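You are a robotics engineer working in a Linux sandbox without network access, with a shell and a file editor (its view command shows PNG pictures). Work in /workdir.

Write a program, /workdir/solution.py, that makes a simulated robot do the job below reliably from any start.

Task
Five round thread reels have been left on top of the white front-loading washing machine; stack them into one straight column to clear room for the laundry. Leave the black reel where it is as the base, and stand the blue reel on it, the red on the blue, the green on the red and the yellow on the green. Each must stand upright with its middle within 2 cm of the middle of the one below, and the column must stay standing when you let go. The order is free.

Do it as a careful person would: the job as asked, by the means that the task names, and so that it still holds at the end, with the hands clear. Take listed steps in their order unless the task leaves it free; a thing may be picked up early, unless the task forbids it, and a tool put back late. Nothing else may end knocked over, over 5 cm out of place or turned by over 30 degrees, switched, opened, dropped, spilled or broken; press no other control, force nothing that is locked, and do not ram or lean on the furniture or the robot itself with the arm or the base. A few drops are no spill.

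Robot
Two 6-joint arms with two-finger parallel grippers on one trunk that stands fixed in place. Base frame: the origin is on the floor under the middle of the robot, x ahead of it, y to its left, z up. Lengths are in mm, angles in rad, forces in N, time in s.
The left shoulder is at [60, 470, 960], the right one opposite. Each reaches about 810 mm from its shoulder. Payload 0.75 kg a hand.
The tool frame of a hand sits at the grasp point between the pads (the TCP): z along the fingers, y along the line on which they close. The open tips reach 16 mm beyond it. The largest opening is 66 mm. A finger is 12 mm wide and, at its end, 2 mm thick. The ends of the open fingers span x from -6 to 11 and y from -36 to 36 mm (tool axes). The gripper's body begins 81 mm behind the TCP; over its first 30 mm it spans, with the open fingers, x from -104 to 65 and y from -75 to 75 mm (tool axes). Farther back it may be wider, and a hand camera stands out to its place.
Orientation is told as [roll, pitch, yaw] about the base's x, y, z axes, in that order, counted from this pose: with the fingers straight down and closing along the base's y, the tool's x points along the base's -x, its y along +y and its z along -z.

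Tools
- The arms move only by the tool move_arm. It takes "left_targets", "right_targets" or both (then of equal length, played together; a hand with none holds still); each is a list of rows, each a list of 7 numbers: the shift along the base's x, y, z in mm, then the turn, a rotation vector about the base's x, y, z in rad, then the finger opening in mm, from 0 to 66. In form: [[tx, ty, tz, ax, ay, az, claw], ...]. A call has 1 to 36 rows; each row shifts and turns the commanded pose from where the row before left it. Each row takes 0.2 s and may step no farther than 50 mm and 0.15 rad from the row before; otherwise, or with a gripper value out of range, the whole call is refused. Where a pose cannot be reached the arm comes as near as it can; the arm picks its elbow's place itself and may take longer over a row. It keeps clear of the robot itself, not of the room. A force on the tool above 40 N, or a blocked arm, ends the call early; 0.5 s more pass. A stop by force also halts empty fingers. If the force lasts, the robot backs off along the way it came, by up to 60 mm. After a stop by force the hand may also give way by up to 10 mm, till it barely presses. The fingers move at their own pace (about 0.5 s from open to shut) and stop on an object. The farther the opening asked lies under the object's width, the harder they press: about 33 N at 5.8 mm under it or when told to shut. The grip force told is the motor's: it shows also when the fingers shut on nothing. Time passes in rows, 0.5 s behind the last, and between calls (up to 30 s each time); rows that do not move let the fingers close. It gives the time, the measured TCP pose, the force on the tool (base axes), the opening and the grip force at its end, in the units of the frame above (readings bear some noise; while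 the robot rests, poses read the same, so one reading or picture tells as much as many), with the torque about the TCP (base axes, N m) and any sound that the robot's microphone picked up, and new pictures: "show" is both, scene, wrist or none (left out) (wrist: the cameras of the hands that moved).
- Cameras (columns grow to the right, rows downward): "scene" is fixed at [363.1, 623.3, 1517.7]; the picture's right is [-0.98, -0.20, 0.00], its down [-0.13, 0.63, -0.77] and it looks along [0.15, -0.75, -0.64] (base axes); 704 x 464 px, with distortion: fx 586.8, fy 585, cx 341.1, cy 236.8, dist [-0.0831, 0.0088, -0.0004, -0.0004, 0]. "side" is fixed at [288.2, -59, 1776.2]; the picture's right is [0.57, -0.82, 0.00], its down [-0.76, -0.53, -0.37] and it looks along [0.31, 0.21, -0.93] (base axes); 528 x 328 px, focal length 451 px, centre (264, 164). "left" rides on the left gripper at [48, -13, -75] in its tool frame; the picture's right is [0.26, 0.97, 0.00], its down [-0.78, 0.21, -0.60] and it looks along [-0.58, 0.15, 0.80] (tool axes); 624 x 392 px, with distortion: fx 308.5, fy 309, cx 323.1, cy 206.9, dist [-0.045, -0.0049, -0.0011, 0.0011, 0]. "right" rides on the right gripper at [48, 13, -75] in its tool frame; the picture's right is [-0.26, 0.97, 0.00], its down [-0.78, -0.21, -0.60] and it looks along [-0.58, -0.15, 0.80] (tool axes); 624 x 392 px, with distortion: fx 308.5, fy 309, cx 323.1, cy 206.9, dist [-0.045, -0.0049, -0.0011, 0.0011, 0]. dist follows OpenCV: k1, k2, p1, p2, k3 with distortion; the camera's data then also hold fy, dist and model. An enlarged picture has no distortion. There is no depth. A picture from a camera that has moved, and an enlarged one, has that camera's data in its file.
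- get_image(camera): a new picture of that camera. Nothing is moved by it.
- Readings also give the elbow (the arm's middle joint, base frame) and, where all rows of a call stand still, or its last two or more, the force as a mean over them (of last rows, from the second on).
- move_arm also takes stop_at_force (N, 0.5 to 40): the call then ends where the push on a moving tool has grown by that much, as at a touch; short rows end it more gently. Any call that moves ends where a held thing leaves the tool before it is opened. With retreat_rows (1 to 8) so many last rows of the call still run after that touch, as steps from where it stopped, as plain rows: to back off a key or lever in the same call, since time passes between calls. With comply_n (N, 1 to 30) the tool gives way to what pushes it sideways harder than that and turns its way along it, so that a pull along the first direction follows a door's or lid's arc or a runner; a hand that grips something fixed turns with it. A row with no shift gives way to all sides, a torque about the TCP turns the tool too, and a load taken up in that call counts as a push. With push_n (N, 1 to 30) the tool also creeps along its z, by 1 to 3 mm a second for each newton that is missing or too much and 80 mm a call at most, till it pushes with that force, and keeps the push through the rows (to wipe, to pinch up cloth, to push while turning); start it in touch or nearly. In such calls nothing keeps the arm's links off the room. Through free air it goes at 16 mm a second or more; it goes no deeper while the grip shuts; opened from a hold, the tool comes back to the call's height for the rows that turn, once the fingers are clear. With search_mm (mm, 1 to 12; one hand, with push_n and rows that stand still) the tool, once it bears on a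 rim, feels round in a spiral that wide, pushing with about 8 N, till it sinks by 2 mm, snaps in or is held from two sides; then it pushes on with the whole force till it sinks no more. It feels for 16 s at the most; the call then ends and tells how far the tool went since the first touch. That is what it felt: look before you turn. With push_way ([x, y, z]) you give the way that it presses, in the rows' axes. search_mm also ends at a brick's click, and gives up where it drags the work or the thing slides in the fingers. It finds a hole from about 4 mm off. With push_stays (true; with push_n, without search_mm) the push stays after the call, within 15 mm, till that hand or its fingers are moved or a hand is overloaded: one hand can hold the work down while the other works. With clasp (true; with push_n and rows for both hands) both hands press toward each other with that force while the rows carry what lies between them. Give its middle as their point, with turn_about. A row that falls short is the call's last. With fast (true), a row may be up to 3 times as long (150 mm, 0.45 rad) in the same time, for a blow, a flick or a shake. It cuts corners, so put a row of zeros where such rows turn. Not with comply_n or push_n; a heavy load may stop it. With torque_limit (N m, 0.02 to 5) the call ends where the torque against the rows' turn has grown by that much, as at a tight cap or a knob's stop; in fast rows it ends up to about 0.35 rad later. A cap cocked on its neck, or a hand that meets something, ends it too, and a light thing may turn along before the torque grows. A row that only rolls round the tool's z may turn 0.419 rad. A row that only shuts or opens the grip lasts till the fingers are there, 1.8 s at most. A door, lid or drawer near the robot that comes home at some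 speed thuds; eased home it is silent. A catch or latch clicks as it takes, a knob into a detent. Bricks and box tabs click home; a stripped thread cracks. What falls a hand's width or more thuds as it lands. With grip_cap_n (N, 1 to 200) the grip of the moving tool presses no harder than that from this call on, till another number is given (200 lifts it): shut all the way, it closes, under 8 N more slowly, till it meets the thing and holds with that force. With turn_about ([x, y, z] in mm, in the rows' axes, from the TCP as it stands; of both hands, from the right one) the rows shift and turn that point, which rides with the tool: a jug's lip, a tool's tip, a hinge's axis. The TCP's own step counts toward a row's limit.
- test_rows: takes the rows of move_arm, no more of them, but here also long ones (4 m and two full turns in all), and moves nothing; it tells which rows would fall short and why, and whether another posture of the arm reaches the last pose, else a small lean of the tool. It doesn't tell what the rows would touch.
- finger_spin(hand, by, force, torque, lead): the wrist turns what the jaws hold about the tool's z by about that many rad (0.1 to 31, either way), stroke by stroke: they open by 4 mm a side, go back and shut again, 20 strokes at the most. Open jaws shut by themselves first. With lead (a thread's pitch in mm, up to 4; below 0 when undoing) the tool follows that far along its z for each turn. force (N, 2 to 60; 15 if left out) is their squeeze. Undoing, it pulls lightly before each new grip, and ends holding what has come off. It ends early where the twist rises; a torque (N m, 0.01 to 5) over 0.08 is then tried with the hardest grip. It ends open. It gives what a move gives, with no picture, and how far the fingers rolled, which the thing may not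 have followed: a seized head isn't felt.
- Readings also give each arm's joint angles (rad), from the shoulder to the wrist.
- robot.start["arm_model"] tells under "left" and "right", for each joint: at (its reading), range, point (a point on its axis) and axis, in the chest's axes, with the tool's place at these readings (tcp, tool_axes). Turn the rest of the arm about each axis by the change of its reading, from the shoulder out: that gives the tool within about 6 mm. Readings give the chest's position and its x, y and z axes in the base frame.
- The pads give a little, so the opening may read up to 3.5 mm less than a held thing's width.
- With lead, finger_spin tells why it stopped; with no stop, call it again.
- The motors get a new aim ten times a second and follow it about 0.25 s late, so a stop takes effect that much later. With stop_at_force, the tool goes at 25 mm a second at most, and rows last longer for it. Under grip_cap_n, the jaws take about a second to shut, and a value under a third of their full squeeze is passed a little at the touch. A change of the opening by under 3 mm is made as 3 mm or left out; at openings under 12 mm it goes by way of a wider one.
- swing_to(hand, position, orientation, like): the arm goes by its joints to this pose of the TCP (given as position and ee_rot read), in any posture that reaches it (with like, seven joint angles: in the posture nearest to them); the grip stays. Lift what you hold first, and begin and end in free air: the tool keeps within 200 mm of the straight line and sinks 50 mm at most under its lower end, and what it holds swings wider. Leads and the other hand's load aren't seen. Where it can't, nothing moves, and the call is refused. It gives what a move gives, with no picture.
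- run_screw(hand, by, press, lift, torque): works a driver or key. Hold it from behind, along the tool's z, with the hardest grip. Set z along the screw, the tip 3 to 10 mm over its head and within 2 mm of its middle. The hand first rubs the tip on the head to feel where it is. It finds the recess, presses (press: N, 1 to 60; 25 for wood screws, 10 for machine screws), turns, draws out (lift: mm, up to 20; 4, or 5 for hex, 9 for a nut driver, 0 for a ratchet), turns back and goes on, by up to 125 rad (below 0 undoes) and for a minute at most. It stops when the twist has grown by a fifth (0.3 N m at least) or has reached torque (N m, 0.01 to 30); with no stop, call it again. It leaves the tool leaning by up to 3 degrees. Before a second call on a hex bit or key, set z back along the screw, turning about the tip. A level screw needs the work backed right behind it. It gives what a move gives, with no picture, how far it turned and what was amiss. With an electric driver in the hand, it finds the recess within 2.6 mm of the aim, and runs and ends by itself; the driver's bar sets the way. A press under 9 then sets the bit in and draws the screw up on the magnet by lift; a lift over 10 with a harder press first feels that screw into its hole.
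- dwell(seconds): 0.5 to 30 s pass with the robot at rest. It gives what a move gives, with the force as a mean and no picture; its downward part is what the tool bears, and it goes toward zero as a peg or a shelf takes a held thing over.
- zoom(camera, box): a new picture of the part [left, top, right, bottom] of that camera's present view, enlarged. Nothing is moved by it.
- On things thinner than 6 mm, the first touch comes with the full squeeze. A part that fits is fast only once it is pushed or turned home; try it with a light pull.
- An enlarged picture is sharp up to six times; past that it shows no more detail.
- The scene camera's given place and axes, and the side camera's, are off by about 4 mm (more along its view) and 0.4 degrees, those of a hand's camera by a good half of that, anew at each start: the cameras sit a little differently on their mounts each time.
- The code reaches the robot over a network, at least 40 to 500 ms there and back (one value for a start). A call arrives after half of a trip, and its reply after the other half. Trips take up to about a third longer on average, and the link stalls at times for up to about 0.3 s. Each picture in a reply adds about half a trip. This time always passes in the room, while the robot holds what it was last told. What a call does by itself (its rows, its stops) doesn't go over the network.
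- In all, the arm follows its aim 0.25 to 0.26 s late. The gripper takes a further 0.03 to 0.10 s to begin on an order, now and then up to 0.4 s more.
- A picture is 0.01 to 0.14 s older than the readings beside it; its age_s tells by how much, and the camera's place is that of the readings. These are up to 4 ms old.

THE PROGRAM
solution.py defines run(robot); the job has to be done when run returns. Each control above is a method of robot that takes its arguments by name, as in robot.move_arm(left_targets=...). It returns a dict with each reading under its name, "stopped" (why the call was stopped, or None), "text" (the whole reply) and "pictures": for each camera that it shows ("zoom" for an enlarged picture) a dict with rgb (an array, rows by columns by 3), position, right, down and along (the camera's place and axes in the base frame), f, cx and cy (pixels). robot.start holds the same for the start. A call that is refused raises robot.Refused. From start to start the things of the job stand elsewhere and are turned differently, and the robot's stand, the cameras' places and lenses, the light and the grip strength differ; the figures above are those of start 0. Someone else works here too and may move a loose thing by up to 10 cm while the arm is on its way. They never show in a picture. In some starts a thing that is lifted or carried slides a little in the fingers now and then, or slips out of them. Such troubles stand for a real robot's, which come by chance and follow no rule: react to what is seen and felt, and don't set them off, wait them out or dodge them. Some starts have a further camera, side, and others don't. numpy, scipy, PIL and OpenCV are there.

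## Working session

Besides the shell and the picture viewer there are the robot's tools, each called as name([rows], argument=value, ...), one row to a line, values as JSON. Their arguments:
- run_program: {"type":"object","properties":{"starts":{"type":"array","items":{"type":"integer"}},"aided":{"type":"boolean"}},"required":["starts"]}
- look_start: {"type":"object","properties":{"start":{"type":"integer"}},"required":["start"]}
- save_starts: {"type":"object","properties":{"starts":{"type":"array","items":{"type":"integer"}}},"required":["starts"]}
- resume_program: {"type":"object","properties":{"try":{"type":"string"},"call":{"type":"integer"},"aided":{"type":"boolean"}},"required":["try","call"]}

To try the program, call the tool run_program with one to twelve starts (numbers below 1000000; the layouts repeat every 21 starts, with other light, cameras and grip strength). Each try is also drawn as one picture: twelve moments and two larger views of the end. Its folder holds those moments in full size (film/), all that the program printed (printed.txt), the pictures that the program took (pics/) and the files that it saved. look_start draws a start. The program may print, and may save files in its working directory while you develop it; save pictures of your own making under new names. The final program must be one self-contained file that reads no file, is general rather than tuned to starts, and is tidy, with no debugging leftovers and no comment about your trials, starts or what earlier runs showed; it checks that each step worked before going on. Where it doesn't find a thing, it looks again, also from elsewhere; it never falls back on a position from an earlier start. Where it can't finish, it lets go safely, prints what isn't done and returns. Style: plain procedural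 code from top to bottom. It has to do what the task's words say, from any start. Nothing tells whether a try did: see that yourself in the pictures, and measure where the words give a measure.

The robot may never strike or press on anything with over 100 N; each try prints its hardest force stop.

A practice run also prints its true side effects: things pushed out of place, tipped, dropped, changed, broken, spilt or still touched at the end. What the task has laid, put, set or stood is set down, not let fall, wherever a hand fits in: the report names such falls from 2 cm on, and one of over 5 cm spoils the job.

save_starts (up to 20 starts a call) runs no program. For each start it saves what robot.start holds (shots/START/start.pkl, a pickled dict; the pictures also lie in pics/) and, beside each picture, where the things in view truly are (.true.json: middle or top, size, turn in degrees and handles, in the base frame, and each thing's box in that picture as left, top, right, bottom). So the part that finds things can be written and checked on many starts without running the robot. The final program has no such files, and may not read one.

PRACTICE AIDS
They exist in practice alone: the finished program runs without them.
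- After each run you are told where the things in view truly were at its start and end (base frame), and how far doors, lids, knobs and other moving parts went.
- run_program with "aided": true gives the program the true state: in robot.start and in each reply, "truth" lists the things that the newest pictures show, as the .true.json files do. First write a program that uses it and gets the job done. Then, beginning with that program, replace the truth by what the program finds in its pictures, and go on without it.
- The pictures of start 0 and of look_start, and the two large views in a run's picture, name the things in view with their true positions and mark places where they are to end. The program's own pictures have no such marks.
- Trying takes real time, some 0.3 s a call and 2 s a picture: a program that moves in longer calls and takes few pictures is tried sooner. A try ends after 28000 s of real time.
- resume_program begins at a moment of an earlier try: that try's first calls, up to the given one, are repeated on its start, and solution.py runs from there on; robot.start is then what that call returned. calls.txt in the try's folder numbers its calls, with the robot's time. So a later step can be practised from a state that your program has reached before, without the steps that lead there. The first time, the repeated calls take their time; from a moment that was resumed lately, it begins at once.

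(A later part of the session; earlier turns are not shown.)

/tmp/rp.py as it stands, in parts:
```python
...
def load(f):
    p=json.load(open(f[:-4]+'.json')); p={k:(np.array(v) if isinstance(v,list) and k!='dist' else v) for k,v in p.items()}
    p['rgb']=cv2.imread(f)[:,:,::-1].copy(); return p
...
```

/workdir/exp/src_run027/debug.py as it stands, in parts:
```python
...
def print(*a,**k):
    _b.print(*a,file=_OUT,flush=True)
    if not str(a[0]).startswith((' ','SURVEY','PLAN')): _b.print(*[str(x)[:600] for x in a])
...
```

```bash
cd /workdir; sed -n 150,200p src/5_job.py; grep -h "SURVEY" runs/027_*/log.txt | head -3; for d in runs/027_* runs/015_* runs/014_*; do echo $d $(grep -m1 "SURVEY" $d/log.txt | cut -c1-40); done
```

```text
            seen = [centre for centre, _ in room["reels"].values()]
            for colour in filter(room["last"].get, reversed(missing_reels(room))):
                centre = room["last"][colour][0]
                if bears_another(room, centre) or is_hidden(room["pictures"][camera], centre, seen, 40):
                    room["reels"][colour] = room["last"][colour]
    if missing_reels(room):
        print("looking with the hands for:", ", ".join(missing_reels(room)))
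        find_from_elsewhere(robot, room)
    find_cork(robot, room, room["pictures"]["scene"])
    if "black" in room["reels"] and is_upright(room["reels"]["black"]):
        room["base"] = room["reels"]["black"][0]


def find_cork(robot, room, scene):
    """Note where the cork stands; where only another camera shows it, it gets a wider margin."""
    others = [room["reels"]["yellow"][0]] if "yellow" in room["reels"] else []
    cork = cork_in(scene, room["top"], others)
    if cork is not None:
        room["corks"] = [(cork, CORK_RADIUS + 4)]
    if room["corks"] is None:
        views = [([robot.get_image(camera=camera)["pictures"][camera] for camera in room["cameras"][1:]], 15),
                 ([hand_picture(robot, arm) for arm in room["arms"]], 30)]
        for pictures, margin in views:
            corks = [cork_in(picture, room["top"], others) for picture in pictures]
            room["corks"] = room["corks"] or [(cork, CORK_RADIUS + margin) for cork in corks if cork is not None]


def check_unmoved(robot, room, arm):
    """See that the fixed camera does not show the bare top where it showed a reel before."""
    picture = robot.get_image(camera="scene")["pictures"]["scene"]
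    find_cork(robot, room, picture)
    whitened = colour_mask(picture, "white") - colour_mask(room["pictures"]["scene"], "white")
    position, turn = hand_pose(arm)
    elbow = elbow_at(arm, arm["joints"])
    links = np.vstack([position + hand_shape(arm["grip"]) @ turn.T, np.linspace(arm["shoulder"], elbow, 12),
                       np.linspace(elbow, position - arm["hand"] * turn[:, 2], 12)])
    for colour, (centre, axis) in room["reels"].items():
        middle = project(picture, (3 * centre + reel_shape(centre, axis)) / 4)
        if look_up(whitened, middle).mean() > 0.6 and not is_hidden(picture, centre, links, 70):
            arm["shift"] = np.zeros(3)
            raise Setback(f"the {colour} reel has been moved")


def register(arm, picture, colour, reel, reach):
    """Find a reel of known place in the hand's picture, within reach of where the hand expects it,
    and correct the hand's place and tilt by it."""
    centre, axis = reel
    mask, steps = colour_mask(picture, colour), np.linspace(-reach, reach, 2 * int(reach / 2.2) + 1)
    offsets = grid(steps, steps, np.linspace(-reach, reach, 7))
    sight_line = unit(centre - picture["position"])
    sideways = unit(np.cross(axis, sight_line))
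SURVEY top 852.4 {'black': [585.3, 32.9, 879.9], 'blue': [513.5, 219.4, 879.9], 'red': [524.2, -93.2, 879.9], 'green': [633.9, 222.8, 879.9], 'yellow': [649.9, -132.2, 879.9]} [([474.0, -159.0, 867.0], 18.0)]
SURVEY top 852.4 {'black': [585.3, 32.9, 879.9], 'blue': [584.2, 34.5, 934.9], 'red': [524.2, -93.2, 879.9], 'green': [633.9, 222.8, 879.9], 'yellow': [649.9, -132.2, 879.9]} [([474.0, -159.0, 867.0], 18.0)]
SURVEY top 852.4 {'black': [585.3, 32.9, 879.9], 'blue': [584.2, 34.5, 934.9], 'red': [584.4, 34.2, 989.9], 'green': [633.9, 222.8, 879.9], 'yellow': [649.9, -132.2, 879.9]} [([474.0, -159.0, 867.0], 18.0)]
runs/027_start21 SURVEY top 852.4 {'black': [585.3, 32.9,
runs/027_start38 SURVEY top 854.7 {'black': [594.2, 59.9,
runs/027_start39 SURVEY top 865.2 {'black': [560.2, -24.6
runs/027_start40 SURVEY top 849.3 {'black': [568.7, 17.4,
runs/027_start43 SURVEY top 861.0 {'black': [592.3, 49.0,
runs/027_start46 SURVEY top 812.6 {'black': [533.6, 13.7,
runs/027_start47 SURVEY top 850.8 {'black': [515.6, -103.
runs/027_start49 SURVEY top 855.5 {'black': [597.6, -6.9,
runs/027_start58 SURVEY top 857.3 {'black': [549.9, -101.
runs/027_start62 SURVEY top 854.3 {'black': [640.6, -34.4
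runs/027_start64 SURVEY top 857.8 {'black': [607.5, 43.3,
runs/027_start78 SURVEY top 859.6 {'black': [614.9, -104.
runs/015_start21 SURVEY top 852.4 {'black': [585.3, 32.9,
runs/015_start23 SURVEY top 849.4 {'black': [582.8, 75.8,
runs/015_start25 SURVEY top 858.0 {'black': [542.4, 34.0,
runs/015_start26 SURVEY top 855.7 {'black': [531.1, -104.
runs/015_start30 SURVEY top 854.1 {'black': [585.7, -83.9
runs/015_start32 SURVEY top 848.0 {'black': [576.1, 58.3,
runs/015_start33 SURVEY top 843.1 {'black': [593.0, 69.9,
runs/015_start34 SURVEY top 854.2 {'black': [588.9, -112.
runs/015_start36 SURVEY top 863.5 {'black': [618.5, -97.2
runs/015_start37 SURVEY top 852.9 {'black': [554.4, -97.3
runs/015_start38 SURVEY top 854.7 {'black': [594.2, 59.9,
runs/015_start47 SURVEY top 850.3 {'blue': [460.1, 39.9,
runs/014_start18 SURVEY top 854.5 {'black': [547.4, -22.6
runs/014_start19 SURVEY top 877.0 {'black': [570.6, 5.1,
runs/014_start20 SURVEY top 858.4 {'black': [643.4, -36.5
runs/014_start22 SURVEY top 861.0 {'black': [605.5, 46.5,
runs/014_start24 SURVEY top 853.1 {'black': [548.9, 35.7,
runs/014_start26 SURVEY top 866.5 {'black': [526.8, -95.4
runs/014_start27 SURVEY top 858.7 {'black': [606.8, -19.3
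runs/014_start28 SURVEY top 857.5 {'black': [598.7, -1.1,
runs/014_start29 SURVEY top 861.7 {'black': [582.8, -28.7
runs/014_start31 SURVEY top 850.9 {'black': [599.6, 130.8
runs/014_start35 SURVEY top 861.4 {'black': [594.8, -105.
runs/014_start41 SURVEY top 860.3 {'black': [643.2, -33.4
```

```bash
cd /workdir; cat src/debug.py; head -30 runs/027_start46/log.txt | cut -c1-200; head -30 runs/027_start64/log.txt | cut -c1-200; ls /tmp/*.py
```

```text
# ======== DEBUG
import time as _time, traceback as _tb
np.set_printoptions(suppress=True, precision=1, linewidth=200)
import builtins as _b
_OUT=open('log.txt','w')
def print(*a,**k):
    _b.print(*a,file=_OUT,flush=True)
    if not str(a[0]).startswith((' ','SURVEY','PLAN')): _b.print(*[str(x)[:600] for x in a])
_TILES=[]; _N=[0]; _LABEL=['']
def _wrap(name):
    def deco(f):
        old=globals()[name]
        globals()[name]=lambda *a,**k: f(old,*a,**k)
    return deco
@_wrap('fit_reel')
def _(old,picture,mask,start,axis,*a):
    r=_FIT[0]=old(picture,mask,start,axis,*a)
    im=np.ascontiguousarray(picture['rgb'][:,:,::-1]).copy()
    px=project(picture,outline(picture['position'],r[0],r[1],0.1)[0])
    for p in px[::2]: cv2.circle(im,(int(round(p[0])),int(round(p[1]))),1,(255,0,255),-1)
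    c=np.clip(px.mean(0),[110,110],np.array(im.shape[1::-1])-110).astype(int)
    im=cv2.resize(im[c[1]-110:c[1]+110,c[0]-110:c[0]+110],(176,176),interpolation=cv2.INTER_AREA)
    cv2.putText(im,'%d q%.2f v%.2f'%(len(_TILES),r[2],r[3]),(2,170),0,0.45,(0,255,255),1)
    _TILES.append(im); _LABEL[0]='#%d q%.2f v%.2f'%(len(_TILES)-1,r[2],r[3])
    return r
@_wrap('confirm')
def _(old,picture,room,colour,c,a):
    r=old(picture,room,colour,c,a)
    if r[0]<0.7 or room['top'] is None: print('   confirm',colour,_LABEL[0],'%.2f'%r[0],c,r[1][0])
    return r
@_wrap('survey')
def _(old,robot,room):
    old(robot,room); print('SURVEY top %.1f'%(room['top'] or 0),{k:(v[0].round(1).tolist()+([] if v[1][2] else v[1].round(2).tolist())) for k,v in room['reels'].items()},[(c.round().tolist(),r) for c,r in room['corks'] or ()])
@_wrap('register')
def _(old,arm,picture,colour,reel,reach):
    s,t=arm['shift'],arm['tilt']; r=old(arm,picture,colour,reel,reach)
    print('   reg',colour,reach,r,_LABEL[0],'dshift',arm['shift']-s,'shift',arm['shift'],'tilt',np.degrees(Rotation.from_matrix(arm['tilt']).as_rotvec()))
    return r
@_wrap('measure_held')
def _(old,arm,picture):
    try: old(arm,picture)
    finally:
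        h=arm['held']; print('   held',_LABEL[0],h['centre'],'pitch %.1f roll %.1f'%(np.degrees(np.arcsin(-h['axis'][2])),np.degrees(h['axis'][1])),'open',arm['opening'])
@_wrap('move')
def _(old,robot,arm,poses,pace=14.0):
    p0=hand_pose(arm)[0]; old(robot,arm,poses,pace); p,R=hand_pose(arm)
    print('      move',arm['name'][0],len(poses),'by',poses[-1][0]-p0,'err',p-poses[-1][0],np.degrees(Rotation.from_matrix(R@poses[-1][1].T).as_rotvec()),'lag',((joints_for(arm,arm['aim'])-arm['joints'])*1e3).round(),'q',np.array2string(arm['joints'][1:],precision=2),'F %.0f'%np.linalg.norm(_LAST[0][arm['name']+'_ft_force']),'t',_LAST[0]['t'])
@_wrap('foot_offset')
def _(old,arm,target):
    r=old(arm,target); _FOOT[0]^=1
    if not _FOOT[0]: print('   FOOT beside %.1f gap %.1f lean %.1f'%(*r,np.degrees(np.arccos((hand_pose(arm)[1]@arm['held']['axis'])[2]))))
    return r
_FOOT=[0]
@_wrap('let_go')
def _(old,robot,room,arm,place):
    try: old(robot,room,arm,place)
    finally: print('   LETGO',_LABEL[0],'lean %.1f'%np.degrees(np.hypot(*_FIT[0][1][:2])),'off',_FIT[0][0]-place)
_FIT=[None]
@_wrap('register_by_scene')
def _(old,robot,room,arm,alone):
    s=arm['shift']; p,R=hand_pose(arm); h=arm['held']; old(robot,room,arm,alone); print('   SCENE',h['colour'],_LABEL[0],'dshift',arm['shift']-s,'alone',alone)
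@_wrap('plan_next')
def _(old,room,level):
    t=_time.process_time(); plan=old(room,level); r,poses,arm,colour,spot=plan; z=poses[-1][1][:,2]
    print('PLAN',colour,arm['name'],'pitch %.0f swing %.0f'%(np.degrees(np.arcsin(-z[2])),np.degrees(np.arctan2(z[1],z[0])-bearing(arm,poses[-1][0]))),'direct' if spot is None else 'RELAY %s'%spot,'rate %.1f'%r,'cpu %.1f'%(_time.process_time()-t))
    return plan
@_wrap('best_place')
def _(old,room,arm,held,target):
    r=old(room,arm,held,target)
    if 'tries' in held: print('   place way: rate %.1f'%r[0], 'none' if r[1] is None else 'swing %.0f lean %.0f'%(np.degrees(np.arctan2(r[1][1],r[1][0])-bearing(arm,target)),np.degrees(np.arccos(min(1,(place_pose(arm,held,target,r[1],HOVER)[1]@held['axis'])[2])))))
    return r
_LOG=[]; _LAST=[None]
@_wrap('send')
def _(old,robot,arm,rows):
    b=arm['joints']
    try: old(robot,arm,rows)
    finally:
        r=_LAST[0]; n=arm['name']
        _LOG.append(np.r_[n=='left',r['t'],len(rows),joints_for(arm,arm['aim']),arm['joints'],b,r[n+'_joint angles'],r[n+'_ft_force'],arm['way'],bool(r['stopped'])])
class _Robot:
    def __init__(s,r): s._r=r; s.start=r.start; s.Refused=r.Refused
    def __getattr__(s,n):
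        def call(**k):
            r=getattr(s._r,n)(**k); _N[0]+=1
            if n=='move_arm': _LAST[0]=r
            odd=[l for l in r['text'].split('\n') if not l.startswith(('t:','left_','right_','chest','stops so far','stopped in')) and 'times; it has' not in l and 'joints allow a turn' not in l]
            if n in ('move_arm','swing_to') and (r['stopped'] or odd): print('!!! call',_N[0],'t',r.get('t'),r['stopped'],odd)
            return r
        return call
@_wrap('run')
def _(old,robot):
    try: old(_Robot(robot))
    except Exception: print('CRASH',_tb.format_exc())
    finally:
        np.save('log.npy',np.array(_LOG))
        T=_TILES+[np.zeros((176,176,3),np.uint8)]*(-len(_TILES)%60)
        for b in range(0,len(T),60):
            cv2.imwrite('fits%d.jpg'%(b//60),np.vstack([np.hstack(T[b+i:b+i+10]) for i in range(0,60,10)]))
   confirm black #0 q0.84 v1.00 0.84 [537.  24. 860.] [540.   34.9 883.7]
   confirm blue #1 q0.93 v1.00 0.93 [465.  72. 780.] [485.3 111.2 882.8]
   confirm red #2 q0.95 v1.00 0.95 [ 477. -171.  860.] [ 480.6 -154.9  882.1]
   confirm green #3 q0.62 v1.00 0.62 [573.  78. 700.] [588.  139.2 884.1]
   confirm green #4 q0.48 v0.60 0.48 [ 810. -441. 1020.] [ 818.2 -476.1  991.7]
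   confirm yellow #5 q0.65 v1.00 0.65 [ 600. -183.  860.] [ 599.1 -197.7  840.1]
   confirm yellow #6 q0.15 v1.00 0.15 [ 366. -372.  740.] [ 409.4 -266.7  862.8]
   confirm green #10 q0.62 v1.00 0.62 [585.  123.  840.1] [584.2 123.9 840.1]
   confirm green #11 q0.52 v0.58 0.00 [ 816.  -456.  1005.1] [ 858.5 -684.2  840.1]
   confirm green #12 q0.14 v0.58 0.00 [ 897.  -384.   828.6] [ 902.2 -385.7  828.6]
SURVEY top 812.6 {'black': [533.6, 13.7, 840.1], 'blue': [475.9, 94.7, 840.1], 'red': [471.2, -185.8, 840.1], 'green': [584.2, 123.9, 840.1], 'yellow': [598.3, -198.7, 840.1]} [([399.0, -285.0, 828.0]
PLAN blue left pitch 45 swing -30 direct rate 22.2 cpu 0.8
      move l 1 by [ 129.6   28.9 -143.4] err [ 0.7 -0.4  1.7] [ 0.2 -0.5 -0.1] lag [ 3.  3.  1. -7. -1.  3.] q [ 1.17  1.72 -0.89  0.69  1.46] F 5 t 20.2
   reg blue 45 True #14 q0.98 v1.00 dshift [ -7.8 -17.3 -36.8] shift [ -7.8 -17.3 -36.8] tilt [-0.6  1.9  0. ]
      move l 1 by [ 7.  17.7 35.1] err [-0.7  0.8 -0.9] [ 0.  -0.3 -0.1] lag [  3.  37. -18.   5.   5. -11.] q [ 1.24  1.69 -0.81  0.77  1.4 ] F 9 t 22.9
   reg blue 14 True #15 q0.95 v1.00 dshift [-0.2  0.1 -1.3] shift [ -8.  -17.2 -38.1] tilt [-0.6  2.   0. ]
      move l 1 by [ 18.3 -54.8 -47.8] err [-0.4  1.9  1.1] [ 0.3 -0.3 -0.3] lag [ -4.   0. -13.  -9.  -8.  -1.] q [ 1.06  1.62 -0.98  0.62  1.53] F 15 t 26.8
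   reg blue 12 True #16 q0.95 v1.00 dshift [ 0.8 -0.6  1.3] shift [ -7.2 -17.8 -36.8] tilt [-0.3  2.   0. ]
      move l 1 by [  8.4 -28.2 -30.7] err [-1.1  0.2 -0.5] [ 0.3  0.  -0.2] lag [ -2.   5. -11. -12.  -6.   7.] q [ 0.95  1.57 -1.05  0.56  1.57] F 16 t 30.1
   reg blue 8 True #17 q0.96 v1.00 dshift [0.2 0.4 0.5] shift [ -6.9 -17.4 -36.3] tilt [-0.2  2.1  0. ]
      move l 1 by [  6.3 -17.4 -17.7] err [-0.3  1.   1.4] [-0.2 -0.2  0.3] lag [ -3.  -0. -19.  -2.  -0.  -2.] q [ 0.89  1.53 -1.1   0.53  1.6 ] F 16 t 32.5
   reg blue 6 True #18 q0.84 v1.00 dshift [0.2 0.4 0.2] shift [ -6.7 -17.  -36.1] tilt [-0.5  2.3  0. ]
      move l 2 by [-14.8  43.8  79.6] err [ 1.  -0.9 -1.5] [ 0.1 -0.3 -0. ] lag [ 3. 45. -0.  4.  6. -7.] q [ 1.11  1.59 -0.91  0.66  1.42] F 18 t 39.8
   held #19 q0.85 v1.00 [ 2.1 -2.6  0.7] pitch 44.1 roll 0.0 open 29.8
   place way: rate 23.0 swing -20 lean 0
      move l 1 by [-64.6 -57.4  38.9] err [ 2.2 -0.1  1.1] [-0.2 -0.3 -0.1] lag [ -6.  43.   4.  10.  -6. -15.] q [ 1.26  1.66 -0.61  0.46  0.87] F 19 t 42.8
   held #20 q0.79 v1.00 [ 2.2 -2.2  0.7] pitch 44.0 roll -0.1 open 29.8
   reg black 40 True #21 q0.92 v1.00 dshift [ 2.7 -0.8 -3.5] shift [ -4.  -17.8 -39.6] tilt [-0.3  2.2  0. ]
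      move l 1 by [ 55.2 -47.7 -37.6] err [-0.2  0.3 -1.6] [-0.  -0.2 -0. ] lag [  1.   6. -17.   9.   2. -11.] q [ 0.99  1.4  -0.64  0.45  0.89] F 17 t 46.8
   held #22 q0.77 v1.00 [ 2.  -2.1  0.8] pitch 44.0 roll 0.0 open 29.8
   confirm black #0 q0.69 v1.00 0.69 [636. 102. 700.] [606.4  40.8 893.1]
   confirm black #1 q0.39 v1.00 0.39 [855. 468. 860.] [833.4 428.3 911.6]
   confirm black #2 q0.08 v1.00 0.08 [360. -51. 740.] [346.7 -13.6 584.8]
   confirm blue #3 q0.85 v1.00 0.85 [561. 297. 700.] [545.4 202.6 885.3]
   confirm red #4 q0.60 v1.00 0.60 [582. -30. 700.] [562.9 -67.1 892.4]
   confirm red #5 q0.57 v1.00 0.57 [492. 471. 700.] [492.9 453.9 723.5]
   confirm red #6 q0.49 v1.00 0.49 [489. 399. 860.] [493.1 465.7 765.8]
   confirm green #7 q0.80 v1.00 0.80 [696. 282. 700.] [656.4 190.5 885.4]
   confirm yellow #8 q0.52 v1.00 0.52 [699. -21. 740.] [675.  -43.2 850.6]
   confirm yellow #9 q0.28 v1.00 0.28 [486. -99. 700.] [488.2 -79.6 487.6]
   confirm yellow #10 q0.20 v1.00 0.20 [837. 159. 900.] [ 799.8  105.3 1000.1]
   confirm black #11 q0.68 v1.00 0.68 [607.5  43.4 885.3] [607.5  43.3 885.3]
   confirm red #13 q0.67 v1.00 0.67 [563.6 -65.6 885.3] [563.6 -65.7 885.3]
   confirm yellow #15 q0.55 v1.00 0.55 [667.3 -51.2 885.3] [667.3 -51.2 885.3]
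   confirm yellow #16 q0.62 v1.00 0.62 [669.  -51.  885.3] [667.4 -51.2 885.3]
   confirm yellow #17 q0.21 v1.00 0.00 [ 489.  -123.   885.3] [ 486.3 -129.   885.3]
   confirm yellow #18 q0.16 v0.89 0.00 [ 486.  -150.   873.8] [ 480.7 -147.7  873.8]
   confirm yellow #19 q0.06 v1.00 0.00 [660.  -60.  873.8] [655.5 -61.8 873.8]
   confirm yellow #20 q0.10 v1.00 0.00 [723.  267.  873.8] [722.3 265.4 873.8]
SURVEY top 857.8 {'black': [607.5, 43.3, 885.3], 'blue': [545.4, 202.6, 885.3], 'red': [563.6, -65.7, 885.3], 'green': [656.4, 190.5, 885.3], 'yellow': [667.3, -51.2, 885.3]} [([483.0, -138.0, 873.0],
PLAN blue left pitch 45 swing -30 direct rate 21.8 cpu 0.6
      move l 1 by [ 204.4 -464.3  -78.2] err [0.9 1.7 2.2] [ 0.1 -0.5  0.1] lag [-4.  1. -1. -4. -4. -1.] q [ 1.26  1.67 -0.78  0.79  1.32] F 7 t 20.6
   reg blue 45 True #21 q0.84 v1.00 dshift [14.6 -8.6  5. ] shift [14.6 -8.6  5. ] tilt [-0.2  2.1  0. ]
      move l 1 by [-15.5   6.9  -7.3] err [ 0.3 -0.1  2.8] [-0.  -0.3 -0.3] lag [-0. 37.  3. -1. -9. -3.] q [ 1.31  1.76 -0.84  0.75  1.41] F 17 t 22.7
   reg blue 14 True #22 q0.92 v1.00 dshift [1.  1.1 0.5] shift [15.6 -7.4  5.5] tilt [-0.1  2.4  0. ]
      move l 1 by [ 28.  -49.6 -53.3] err [0.1 1.4 1.2] [ 0.3 -0.3  0.1] lag [ -2.   1. -13.  -7.   0.   3.] q [ 1.12  1.72 -1.06  0.57  1.59] F 11 t 26.5
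   reg blue 12 True #23 q0.91 v1.00 dshift [-6.  -1.1  0.1] shift [ 9.6 -8.5  5.6] tilt [-0.1  2.7  0. ]
      move l 1 by [ 20.5 -24.5 -29.6] err [-1.7  0.9  0.4] [0.2 0.3 0.1] lag [ -1.   0. -15. -14.   0.  16.] q [ 1.    1.64 -1.12  0.53  1.62] F 16 t 29.5
   reg blue 8 True #24 q0.94 v1.00 dshift [-3.  -0.6 -0.2] shift [ 6.6 -9.2  5.5] tilt [-0.2  2.6 -0. ]
      move l 1 by [ 13.9 -15.4 -17.9] err [-1.5  0.4  1.3] [-0.3  0.2  0. ] lag [ -3.   1. -16.  -9.  -5.  15.] q [ 0.92  1.58 -1.16  0.51  1.65] F 15 t 31.8
/tmp/a.py
/tmp/b.py
/tmp/c.py
/tmp/c2.py
/tmp/cmp.py
/tmp/d.py
/tmp/ds.py
/tmp/ds2.py
/tmp/e.py
/tmp/ev.py
/tmp/ev2.py
/tmp/f.py
/tmp/g.py
/tmp/h.py
/tmp/l.py
/tmp/l2.py
/tmp/l3.py
/tmp/l4.py
/tmp/lg.py
/tmp/m.py
/tmp/miss.py
/tmp/mk.py
/tmp/old.py
/tmp/old_solution.py
/tmp/p.py
/tmp/probe1.py
/tmp/q.py
/tmp/rank.py
/tmp/rank2.py
/tmp/rp.py
/tmp/show.py
/tmp/sol.py
/tmp/sol_pale.py
/tmp/sol_v.py
/tmp/sw.py
/tmp/t.py
/tmp/t1.py
/tmp/t2.py
/tmp/t3.py
/tmp/t4.py
/tmp/t5.py
/tmp/t6.py
/tmp/t7.py
/tmp/v1.py
/tmp/yaw.py
```

```bash
cd /workdir; cat > /tmp/top.py <<'E'
import glob,re,numpy as np,json,pickle
rows=[]
for d in sorted(glob.glob('runs/015_*')+glob.glob('runs/027_*')+glob.glob('runs/014_*')):
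    best={}
    for l in open(d+'/log.txt'):
        if l.startswith('SURVEY'): top=float(l.split()[2]); break
        m=re.match(r'\s+confirm (\w+) #(\d+) q([\d.]+) v([\d.]+) ([\d.]+) \[(.*?)\] \[(.*?)\]',l)
        if m:
            c=np.array(m[6].split(),float); r=np.array(m[7].split(),float)
            if c[2] in np.arange(700,1050,40) and float(m[5])>best.get(m[1],(0.5,))[0]: best[m[1]]=(float(m[5]),r[2]-27.5)
    s=d.split('start')[1]
    try: eye=pickle.load(open(f'shots/{s}/start.pkl','rb'))['pictures']['scene']['position']
    except Exception: eye=np.zeros(3)
    q=np.array([v[0] for v in best.values()]); z=np.array([v[1] for v in best.values()])
    print(d[5:],'eye',np.round(eye),'old %.0f med %.0f'%(top,np.median(z)),' '.join('%s %.2f/%.0f'%(k[:3],*v) for k,v in best.items()))
E
python /tmp/top.py; cat src/3_arm.py
```

```text
014_start18 eye [ 586. -406. 1715.] old 854 med nan 
014_start19 eye [ 697. -481. 2100.] old 877 med nan 
014_start20 eye [ 815. -526. 1416.] old 858 med nan 
014_start22 eye [ 408. -457. 1528.] old 861 med nan 
014_start24 eye [ 755.  468. 1489.] old 853 med nan 
014_start26 eye [  25.  928. 2094.] old 866 med nan 
014_start27 eye [ 647. -542. 1527.] old 859 med nan 
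014_start28 eye [ 608.  466. 1600.] old 858 med nan 
014_start29 eye [ 658. 1037. 1538.] old 862 med nan 
014_start31 eye [ 811.  523. 1486.] old 851 med nan 
014_start35 eye [ 249. -545. 1509.] old 861 med nan 
014_start41 eye [ 644. -505. 1535.] old 860 med nan 
015_start21 eye [ 724.  545. 1553.] old 852 med nan 
015_start23 eye [ 419. -501. 1503.] old 849 med nan 
015_start25 eye [ 311. -469. 1635.] old 858 med nan 
015_start26 eye [  25.  928. 2094.] old 856 med nan 
015_start30 eye [ 766.  796. 1790.] old 854 med nan 
015_start32 eye [ 686. -433. 1524.] old 848 med nan 
015_start33 eye [ 848.  957. 1610.] old 843 med nan 
015_start34 eye [ 352.  909. 1714.] old 854 med nan 
015_start36 eye [ 838.  738. 1756.] old 864 med nan 
015_start37 eye [ 178.  838. 1721.] old 853 med nan 
015_start38 eye [ 840.  458. 1514.] old 855 med nan 
015_start47 eye [ 375. -469. 1694.] old 850 med nan 
027_start21 eye [ 724.  545. 1553.] old 852 med 852 bla 0.96/852 blu 0.90/854 red 0.89/850 gre 0.86/854 yel 0.88/852
027_start38 eye [ 840.  458. 1514.] old 855 med 855 bla 0.96/855 blu 0.97/855 red 0.96/853 gre 0.93/856 yel 0.90/853
027_start39 eye [ 747.  271. 1644.] old 865 med 865 bla 0.90/865 blu 0.78/865 red 0.97/864 gre 0.72/866 yel 0.91/865
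027_start40 eye [ 215. -466. 2115.] old 849 med 849 bla 0.86/848 blu 0.83/848 red 0.78/851 gre 0.81/849 yel 0.82/850
027_start43 eye [ 410.  857. 1793.] old 861 med 861 bla 0.91/860 blu 0.91/865 red 0.94/866 gre 0.90/861 yel 0.70/856
027_start46 eye [ 651.  403. 1640.] old 813 med 855 bla 0.84/856 blu 0.93/855 red 0.95/855 gre 0.62/857 yel 0.65/813
027_start47 eye [ 375. -469. 1694.] old 851 med 851 bla 0.88/851 blu 0.89/850 red 0.83/853 gre 0.94/849 yel 0.73/851
027_start49 eye [ 551. 1034. 1612.] old 856 med 856 bla 0.97/855 blu 0.93/856 red 0.95/856 gre 0.94/852 yel 0.89/858
027_start58 eye [ 641. -443. 1618.] old 857 med 857 bla 0.73/857 blu 0.90/858 red 0.76/857 gre 0.85/857 yel 0.76/857
027_start62 eye [ 520. -467. 1562.] old 854 med 854 bla 0.95/854 blu 0.94/855 red 0.89/854 gre 0.95/854 yel 0.89/857
027_start64 eye [ 477. -250. 1750.] old 858 med 858 bla 0.69/866 blu 0.85/858 red 0.60/865 gre 0.80/858 yel 0.52/823
027_start78 eye [ 652. -405. 1748.] old 860 med 860 bla 0.76/860 blu 0.90/857 red 0.72/861 gre 0.91/857 yel 0.56/867

# ---------------------------------------------------------------- arms
# A pose is (position, rotation matrix) of the TCP. The arm reads its pose some millimetres and
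# degrees off; "shift" and "tilt" take a reading to the room, as the hand's camera last found them.

def new_arm(start, name):
    model = start["arm_model"][name]
    shoulder, elbow, wrist = (np.array(model["point"][i]) for i in (1, 3, 5))
    arm = {"name": name, "shoulder": shoulder + start["chest position"],
           "upper": np.linalg.norm(elbow - shoulder), "fore": np.linalg.norm(wrist - elbow),
           "hand": np.linalg.norm(model["tcp"] - wrist), "shift": np.zeros(3), "tilt": np.eye(3),
           "grip": OPEN_WIDE, "held": None, "away": False, "way": np.zeros(6), "failed": []}
    take_reading(arm, start)
    arm["home"], arm["aim"] = arm["read"], pose_at(arm, arm["joints"] + SAG / 2)
    return arm


def take_reading(arm, reply):
    name = arm["name"]
    turn = Rotation.from_euler("xyz", reply[name + "_ee_rot"]).as_matrix() @ np.diag([-1.0, 1.0, -1.0])
    arm["read"] = (np.array(reply[name + "_position"]), turn)
    arm["joints"] = joints_for(arm, arm["read"])
    arm["opening"] = reply[name + "_opening"]


def in_room(arm, pose):
    return pose[0] + arm["shift"], arm["tilt"] @ pose[1]


def as_read(arm, pose):
    return pose[0] - arm["shift"], arm["tilt"].T @ pose[1]


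def hand_pose(arm):
    return in_room(arm, arm["read"])


def wrist_from_shoulder(arm, pose):
    return pose[0] - arm["hand"] * pose[1][:, 2] - arm["shoulder"]


def forearm_frame(joints):
    return Rotation.from_euler("ZY", [joints[0], joints[2] - joints[1]]).as_matrix()


def joints_for(arm, pose):
    """The joint angles for a read pose, elbow up, with the wrist always bent the same way."""
    upper, fore, wrist = arm["upper"], arm["fore"], wrist_from_shoulder(arm, pose)
    distance = np.clip(np.linalg.norm(wrist), 100, upper + fore - 2)
    elbow = np.arccos((distance ** 2 - upper ** 2 - fore ** 2) / (2 * upper * fore))
    rise = np.arcsin(unit(wrist)[2]) + np.arcsin(fore * np.sin(elbow) / distance)
    base = np.array([np.arctan2(wrist[1], wrist[0]), rise, elbow])
    x, y, z = (forearm_frame(base).T @ pose[1]).T
    return np.r_[base, np.arctan2(z[1], -z[2]), np.arccos(np.clip(z[0], -1, 1)), np.arctan2(y[0], -x[0])]


def joint_margin(joints):
    """How far the joints are from the ends of their safe ranges."""
    return min((joints - JOINTS_LOW).min(), (JOINTS_HIGH - joints).min())


def elbow_at(arm, joints):
    return arm["shoulder"] + arm["upper"] * (np.cos(joints[1]) * heading(joints[0]) + np.sin(joints[1]) * UP)


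def pose_at(arm, joints):
    """The read pose at these joint angles."""
    forearm = forearm_frame(joints)
    hand = forearm @ Rotation.from_euler("XYX", joints[3:]).as_matrix()
    return (elbow_at(arm, joints) + arm["fore"] * forearm[:, 0] + arm["hand"] * hand[:, 0],
            hand[:, ::-1] * [-1, 1, 1])


def raised_pose(arm, height, back=0.0):
    """The hand's pose so much higher, and drawn back by so much, or more if the arm would have to stretch."""
    position, turn = hand_pose(arm)
    outward, along = wrist_from_shoulder(arm, arm["read"]), unit(np.cross(turn[:, 1], UP))
    back = max(back, height * min(outward[2] / abs(outward @ along), 0.6))
    return position + height * UP - back * np.sign(outward @ along) * along, turn


def check_motion(arm, reply):
    """See that a motion ran through and that a held reel is still there."""
    take_reading(arm, reply)
    trouble = reply["stopped"] or ("out of reach" in reply["text"] and "out of reach")
    if trouble:
        arm["aim"], arm["way"] = pose_at(arm, arm["joints"] + SAG), np.zeros(6)
    if arm["held"] and arm["opening"] < THREAD:
        colour, arm["held"] = arm["held"]["colour"], None
        raise Setback(f"the {colour} reel slipped out of the fingers")
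    if trouble:
        raise Setback(f"the {arm['name']} arm was stopped: {trouble}")


def send(robot, arm, aims):
    """Take the commanded pose through these read poses, in a row each where the step allows it."""
    rows = []
    for start, end in zip([arm["aim"]] + aims, aims):
        shift, turn = end[0] - start[0], Rotation.from_matrix(end[1] @ start[1].T).as_rotvec()
        count = int(max(np.linalg.norm(shift) / 48, np.linalg.norm(turn) / 0.145)) + 1
        rows += [[*map(float, np.r_[shift, turn] / count), arm["grip"]]] * count
    for first in range(0, len(rows), 36):
        reply = robot.move_arm(**{arm["name"] + "_targets": rows[first:first + 36]})
        arm["aim"], arm["away"] = aims[-1], True
        check_motion(arm, reply)


def swing_home(robot, arm):
    """Swing from near the home pose into it, which sets the commanded pose to a known one."""
    position, orientation, like = ([float(value) for value in robot.start[arm["name"] + key]]
                                   for key in ("_position", "_ee_rot", "_joint angles"))
    try:
        reply = robot.swing_to(hand=arm["name"], position=position, orientation=orientation, like=like)
    except robot.Refused:
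        return
    arm["aim"], arm["way"] = arm["home"], np.zeros(6)
    check_motion(arm, reply)


def set_grip(robot, arm, opening):
    arm["grip"] = float(opening)
    send(robot, arm, [arm["aim"]] * 2)


def stages(arm, joints, goal):
    """The joint angles by which to reach the goal. When a stretched arm draws in or reaches out,
    the friction of shoulder and elbow adds up to a force reading near the limit.
    There they move in turns, the one that raises the hand first."""
    change = goal - joints
    if change[1] * change[2] <= 0 or min(joints[2], goal[2]) > STRETCHED:
        return [goal]
    border = np.clip((STRETCHED - joints[2]) / change[2], 0, 1)
    first, last, lowering = (0, border, 2) if change[2] > 0 else (border, 1, 1)
    count = 1 + int((last - first) * min(2 * abs(change[1]), abs(change[2])) / ELBOW_STEP)
    marks = joints + np.outer(np.linspace(first, last, count + 1), change)
    found = [marks[0]] if first > 0 else []
    for start, end in zip(marks, marks[1:]):
        position, leaning = pose_at(arm, np.where(np.arange(6) == lowering, start, end))
        turn = pose_at(arm, end)[1]
        found += [joints_for(arm, (position + arm["hand"] * (turn - leaning)[:, 2], turn)), end]
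    return found + [goal] if last < 1 else found


def move(robot, arm, poses, pace=14.0):
    """Go through the poses by the joints, pace mm a row, easing into each and leading sag and friction.
    A joint that goes on a little the same way keeps the lead that it has. Where a stretched arm moves
    just its shoulder or its elbow, the other bears a little against it, to keep the force reading low."""
    aims, joints = [], arm["joints"]
    lead = np.clip(joints_for(arm, arm["aim"]) - joints, SAG - LEAD_LIMIT, SAG + LEAD_LIMIT)
    for pose in poses:
        for goal in stages(arm, joints, joints_for(arm, as_read(arm, pose))):
            change = goal - joints
            way = np.sign(change) * (np.abs(change) > 0.0007)
            if goal[2] < STRETCHED and way[1] * way[2] == 0:
                way[1:3] = way[1:3] - 0.4 * way[2:0:-1]
            lead = np.where((way * arm["way"] == 1) & (np.abs(change) < 0.05), lead, SAG + way * FRICTION)
            distance = np.linalg.norm(pose_at(arm, goal)[0] - pose_at(arm, joints)[0])
            count = 2 + int(max(distance / pace, np.abs(change).max() / (0.005 * pace)))
            shares = (1 - np.cos(np.linspace(0, np.pi, count + 1))) / 2
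            aims += [pose_at(arm, joints + share * change + lead) for share in shares]
            joints, arm["way"] = goal, way
    send(robot, arm, aims)


def settle(robot, arm, pose, within):
    """Move to the pose, and again while the reading is not within so many mm of it (in height, twice that)."""
    if joint_margin(joints_for(arm, as_read(arm, pose))) < 0:
        raise Setback(f"the {arm['name']} arm does not reach that pose")
    for _ in range(4):
        move(robot, arm, [pose], pace=8.0)
        if np.linalg.norm((hand_pose(arm)[0] - pose[0]) * [1, 1, 0.5]) < within:
            return


def hand_picture(robot, arm):
    """A new picture of the hand's camera, with the camera's place in the room."""
    reply = robot.get_image(camera=arm["name"])
    picture = dict(reply["pictures"][arm["name"]])
    if arm["name"] + "_position" in reply:
        take_reading(arm, reply)
    picture["position"] = hand_pose(arm)[0] + arm["tilt"] @ (picture["position"] - arm["read"][0])
    for key in ("right", "down", "along"):
        picture[key] = arm["tilt"] @ picture[key]
    return picture
numpy/_core/fromnumeric.py:3860: RuntimeWarning: Mean of empty slice.
  return _methods._mean(a, axis=axis, dtype=dtype,
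numpy/_core/_methods.py:144: RuntimeWarning: invalid value encountered in scalar divide
  ret = ret.dtype.type(ret / rcount)
```

```bash
cd /workdir; cat src/4_plan.py
```

```text
# ---------------------------------------------------------------- planning

def hand_shape(opening):
    """Points on the fingers, their rail, the camera, its mount and the wrist, in the tool frame."""
    points = []
    for back, side in itertools.product(np.linspace(0, 96, 13), (-1, 1)):
        low, high, thick = max(-6 - 0.3 * back, -28), min(11 + 0.23 * back, 28), min(2 + 0.33 * back, 24)
        points += [[x, side * (opening / 2 + y), 16 - back]
                   for x, y in ((low, 0), (high, 0), (low, thick), (high, thick), ((low + high) / 2, thick))]
    points += [[x, y, z] for x, z in ((45, -72), (56, -76), (65, -88), (56, -100)) for y in (-24, 0, 24)]
    return np.vstack([points, grid((-28, 28), np.linspace(-75, 75, 11), (-81, -110)),
                      grid((-55, -104), (-24, 0, 24), (-104, -148)),
                      grid((-38, 0, 38), (-38, 0, 38), (-140, -170, -200))])


def reel_shape(centre, axis):
    """Points round a reel."""
    around = np.array([FLANGE * heading(a) + h * UP for a in np.arange(12) * np.pi / 6
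                       for h in (-HEIGHT / 2, 0, HEIGHT / 2)])
    return centre + around @ turn_between(UP, axis).T


def obstacles(room, arm, without=None):
    """What the arm has to keep clear of, as upright cylinders (x, y, radius, top)."""
    found = [[*cork[:2], radius, room["top"] + CORK_HEIGHT] for cork, radius in room["corks"] or ()]
    found += [[*hand_pose(other)[0][:2], 80, np.inf] for other in room["arms"] if other is not arm]
    for colour, (centre, axis) in room["reels"].items():
        if colour != without:
            rise = HEIGHT / 2 * abs(axis[2]) + FLANGE * np.hypot(*axis[:2])
            found += [[*(centre + h * axis)[:2], FLANGE, centre[2] + rise] for h in (-22, 0, 22)]
    return np.array(found)


def clearance(arm, joints, shape, things, top):
    """The least distance of the hand and forearm from the things; nearness to the top counts less."""
    position, turn = in_room(arm, pose_at(arm, joints))
    forearm = np.linspace(position - arm["hand"] * turn[:, 2], elbow_at(arm, joints) + arm["shift"], 10)
    points = np.vstack([position + shape @ turn.T, forearm])
    beside = np.linalg.norm(points[:, None, :2] - things[:, :2], axis=2) - things[:, 2]
    above = points[:, None, 2] - things[:, 3]
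    gaps = np.where((beside > 0) & (above > 0), np.hypot(beside, above), np.maximum(beside, above)).min(1)
    gaps[-len(forearm):] -= 40
    return min(gaps.min(), 3 * (points[:, 2].min() - top))


def rate(arm, poses, shape, things, top):
    """How good a way through these poses is; -inf where it is out of reach or not clear.
    A way counts less where it is like one that has failed."""
    path = np.array([joints_for(arm, as_read(arm, pose)) for pose in poses])
    margin = joint_margin(path)
    if margin < 0.03 or np.ptp(path[:, [3, 5]], axis=0).max() > 2.0:
        return -np.inf
    gap = min(clearance(arm, joints, shape, things, top) for joints in np.vstack([path, (path[1:] + path[:-1]) / 2]))
    if gap < 2:
        return -np.inf
    elbow, bend = path[:, [2, 4]].min(0)
    strain = 16 * max(0.8 - elbow, 0) + 22 * max(0.5 - elbow, 0) + 25 * max(0.45 - bend, 0) + 100 * max(0.12 - margin, 0)
    failures = sum(np.linalg.norm(position - poses[-1][0]) < 25 and np.linalg.norm(turn - poses[-1][1]) < 0.21
                   for position, turn in arm["failed"])
    return min(gap, ROOMY) - strain - 7 * failures


def grip_turn(axis, way, pitch):
    """The hand's rotation at a reel: the fingers come along way, slanted toward the reel's foot."""
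    z = np.cos(pitch) * way - np.sin(pitch) * axis
    x = -np.sin(pitch) * way - np.cos(pitch) * axis
    return np.column_stack([x, np.cross(z, x), z])


def bearing(arm, point):
    return np.arctan2(*(point - arm["shoulder"])[1::-1])


def is_upright(reel):
    return abs(reel[1][2]) > 0.95


def grip_rise(pitch):
    """How far above the reel's middle it is gripped, so that the camera stays off the top."""
    return max(0.5, 65 * np.cos(pitch) - 88 * np.sin(pitch) + 12 - HEIGHT / 2)


def pick_poses(reel, axis, way, pitch):
    """From the first look at a reel to the grasp."""
    turn = grip_turn(axis, way, pitch)
    if is_upright(reel):
        grasp, look = reel[0] + grip_rise(pitch) * axis, grip_turn(axis, way, max(pitch, np.radians(48)))
    else:
        grasp, look = reel[0] - (3 + OPEN_LOW / 2 * abs(turn[2, 1])) * way, turn
    return [(grasp - 140 * look[:, 2] + 12 * look[:, 0], look)] + [(grasp - back * turn[:, 2], turn) for back in (65, 25, 0)]


def best_pick(room, arm, colour, reel, pitch):
    """The best rating and poses for taking the reel at this pitch."""
    things, shape = obstacles(room, arm, colour), hand_shape(OPEN_TO_PICK if is_upright(reel) else OPEN_LOW)
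    if is_upright(reel):
        ways = [(UP, heading(bearing(arm, reel[0]) + swing), 3 * abs(swing)) for swing in SWINGS]
    else:
        down = unit(reel[1] * reel[1][2] - UP)
        ways = [(sign * reel[1], rotation(roll * reel[1]) @ down, 12 * abs(roll))
                for sign in (-1, 1) for roll in np.linspace(-0.3, 0.3, 7)]
    options = [(pick_poses(reel, axis, way, pitch), cost) for axis, way, cost in ways]
    return max(((rate(arm, poses, shape, things, room["top"]) - cost, poses) for poses, cost in options),
               key=lambda option: option[0])


def place_pose(arm, held, target, way, lift, back=0.0, left=0.0):
    """The hand's pose with the held reel so far above, behind and to the left of its target.
    Where the arm would have to stretch, the reel leans back, and keeps back a little as it will rock forward."""
    across = np.cross(UP, way)
    upright = grip_turn(UP, way, np.arcsin(-held["axis"][2]))
    upright = turn_between(upright @ held["axis"], UP) @ upright
    for lean in LEANS:
        turn = rotation(-lean * across) @ upright
        foot = target + (lift + FLANGE * lean - HEIGHT / 2) * UP - (back + FLANGE * lean) * way + left * across
        pose = foot + turn @ (HEIGHT / 2 * held["axis"] - held["centre"]), turn
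        if joints_for(arm, as_read(arm, pose))[2] > LEAST_BEND:
            break
    return pose


def place_poses(arm, held, target, way):
    """Three poses from which the hand's camera sees the reel below past the held one, and the way on to the target."""
    side = 1 if arm["name"] == "right" else -1
    last = [place_pose(arm, held, target, way, *step) for step in ((26, 22, 50 * side), (20,), (HOVER,))]
    turn = place_pose(arm, held, target, way, 0, 22)[1]
    pitch, camera = np.arcsin(-turn[2, 2]), turn @ (HAND_CAMERA - held["centre"])
    look_pitch = np.clip(pitch, np.radians(40), np.radians(50))
    position, turn = place_pose(arm, held, target, way, 46 + 220 * (look_pitch - np.radians(40)), 120, 95 * side)
    poses = [(position, rotation((look_pitch - np.arcsin(-turn[2, 2])) * np.cross(UP, way)) @ turn)]
    for back, beside in ((50, 62), (22, 50)):
        lift = (back + np.hypot(*camera[:2])) * np.tan(pitch - 0.3) - camera[2] - HEIGHT / 2
        poses.append(place_pose(arm, held, target, way, np.clip(lift, -18, 30), back, beside * side))
    return poses + last


def best_place(room, arm, held, target):
    """The best rating and way of approach for standing the held reel at the target."""
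    things = obstacles(room, arm, held["colour"])
    things = things[np.linalg.norm(things[:, :2] - target[:2], axis=1) > 20]
    shape = np.vstack([hand_shape(OPEN_TO_PICK), reel_shape(held["centre"], held["axis"])])
    best = (-np.inf, None)
    for swing in sorted(SWINGS, key=abs):
        way = heading(bearing(arm, target) + swing)
        lean = np.hypot(*(place_pose(arm, held, target, way, HOVER)[1] @ held["axis"])[:2])
        cost = 90 * lean + 3 * abs(swing)
        if lean < MOST_LEAN and ROOMY - cost > best[0]:
            poses = place_poses(arm, held, target, way)[0 if target[2] > room["top"] + HEIGHT else -2:]
            poses.insert(-1, place_pose(arm, held, target, way, *RETREAT))
            best = max(best, (rate(arm, poses, shape, things, room["top"]) - cost, way), key=lambda option: option[0])
    return best


def best_carry(room, arm, colour, reel, target):
    """The best rating and pick poses for one arm to take the reel to the target."""
    best = (-np.inf, None)
    for pitch in PITCHES:
        pick_rating, poses = best_pick(room, arm, colour, reel, pitch)
        pitch_cost = 14 * abs(pitch - np.radians(46)) + 30 * max(np.radians(30) - pitch, 0)
        if pick_rating - pitch_cost > best[0]:
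            axis = np.array([-np.cos(pitch), 0, -np.sin(pitch)])
            held = {"colour": colour, "axis": axis, "centre": -grip_rise(pitch) * axis}
            rating = min(pick_rating, best_place(room, arm, held, target)[0]) - pitch_cost
            best = max(best, (rating, poses), key=lambda option: option[0])
    return best


def free_spots(room, colour):
    """Free places on the top, among where the reels stood at first, the easiest for both arms first."""
    spots = grid(np.arange(*SPACE_X, 15), np.arange(*SPACE_Y, 15), [room["top"] + HEIGHT / 2])
    spots = spots[room["ground"].find_simplex(spots[:, :2]) >= 0]
    things = obstacles(room, room["arms"][0], colour)
    free = (np.linalg.norm(spots[:, None, :2] - things[:, :2], axis=2) - things[:, 2]).min(1)
    far = np.max([np.linalg.norm(spots - arm["shoulder"], axis=1) for arm in room["arms"]], axis=0)
    chosen = []
    for spot in spots[np.argsort(far - 3 * np.minimum(free, 90))]:
        if all(np.linalg.norm(spot - other) > 35 for other in chosen):
            chosen.append(spot)
    return chosen[:6]


def place_in_column(room, level):
    """Where the reel of this level belongs: on the one below, which may still have to be stacked."""
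    below = room["reels"].get(ORDER[level - 1]) if level else None
    stands = below is not None and np.linalg.norm(below[0] - room["base"] - (level - 1) * HEIGHT * UP) < HEIGHT / 2
    return below[0] + HEIGHT * UP if stands else room["base"] + level * HEIGHT * UP


def grown(room, height):
    """The room as it will be when the column is so many reels high."""
    column = {ORDER[level]: (place_in_column(room, level), UP) for level in range(height)}
    return dict(room, reels={**room["reels"], **column})


def best_plan(plans):
    """A plan is (rating, pick poses, arm, colour, spot); with no spot the reel goes to its place in the column."""
    return max([(-np.inf,)] + plans, key=lambda plan: plan[0])


def plan_direct(room, colour, reel):
    target = place_in_column(room, ORDER.index(colour))
    return best_plan([(*best_carry(room, arm, colour, reel, target), arm, colour, None) for arm in room["arms"]])


def plan_relay(room, colour):
    """The best plan to stand the reel on a free spot, from which it can be stacked when its turn comes."""
    best, later = best_plan([]), grown(room, ORDER.index(colour))
    for spot in free_spots(room, colour):
        onward = plan_direct(later, colour, (spot, UP))[0]
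        for arm in room["arms"] if onward - 7 > best[0] else ():
            rating, poses = best_carry(room, arm, colour, room["reels"][colour], spot)
            best = best_plan([best, (min(rating, onward) - 7, poses, arm, colour, spot)])
    return best


def plan_reel(room, colour):
    direct = plan_direct(room, colour, room["reels"][colour])
    return direct if direct[0] > 10 else best_plan([direct, plan_relay(room, colour)])


def ease_of_pick(room, colour):
    return max(best_pick(room, arm, colour, room["reels"][colour], pitch)[0]
               for arm in room["arms"] for pitch in PITCHES[2::2])


def plan_next(room, level):
    """The plan for this level's reel. Before it comes a reel that the column is about to wall in,
    or one that stands in the way."""
    waiting = [colour for colour in ORDER[level + 1:] if colour in room["reels"]]
    for colour in waiting:
        final = ease_of_pick(grown(room, ORDER.index(colour)), colour)
        if final < 12 and ease_of_pick(grown(room, level + 1), colour) < min(ease_of_pick(room, colour) - 3, 14):
            plan = plan_relay(room, colour)
            if plan[0] + 4 > final:
                return plan
    best = plan_reel(room, ORDER[level])
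    for colour in waiting if best[0] < 0 else ():
        cleared = dict(room, reels={other: reel for other, reel in room["reels"].items() if other != colour})
        if plan_reel(cleared, ORDER[level])[0] > best[0] + 5:
            best = best_plan([best, plan_relay(room, colour)])
    if best[0] == -np.inf:
        raise Setback(f"no clear grasp reaches the {ORDER[level]} reel")
    return best


def gaps_along(room, arm, path):
    """The clearance of the arm and its load at these joint angles, allowing for its sag on the way."""
    things, shape, held = obstacles(room, arm) + [0, 0, 0, 12], hand_shape(arm["grip"]), arm["held"]
    if held:
        shape = np.vstack([shape, reel_shape(held["centre"], held["axis"])])
    return np.array([clearance(arm, joints, shape, things, room["top"]) for joints in path])


def travel(robot, room, arm, pose):
    """Go to a pose by a short clear way, drawing the hand in and up on the way where needed."""
    best = (np.inf, [])
    for inward, lift in itertools.product((0, 60, 120, 180), (0, 50, 100)):
        ends = [(p - inward * heading(bearing(arm, p)) + lift * UP, turn) for p, turn in (hand_pose(arm), pose)]
        for vias in (ends[:1], ends[1:], ends) if inward or lift else ([],):
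            detour = len(vias) * (inward + lift + 30) / 300
            goals = [joints_for(arm, as_read(arm, step)) for step in vias + [pose]]
            if detour > best[0] or any(joint_margin(joints) < 0.1 for joints in goals[:-1]):
                continue
            path = [arm["joints"]]
            for joints in goals:
                count = 2 + int(np.abs((joints - path[-1]) * [3, 3, 2, 1, 1, 0.5]).max() / 0.08)
                path += list(np.linspace(path[-1], joints, count)[1:])
            risk = np.exp((ROOMY - gaps_along(room, arm, path)) / 6).sum()
            best = min(best, (risk + detour, vias), key=lambda route: route[0])
    move(robot, arm, best[1] + [pose], pace=20.0)
```

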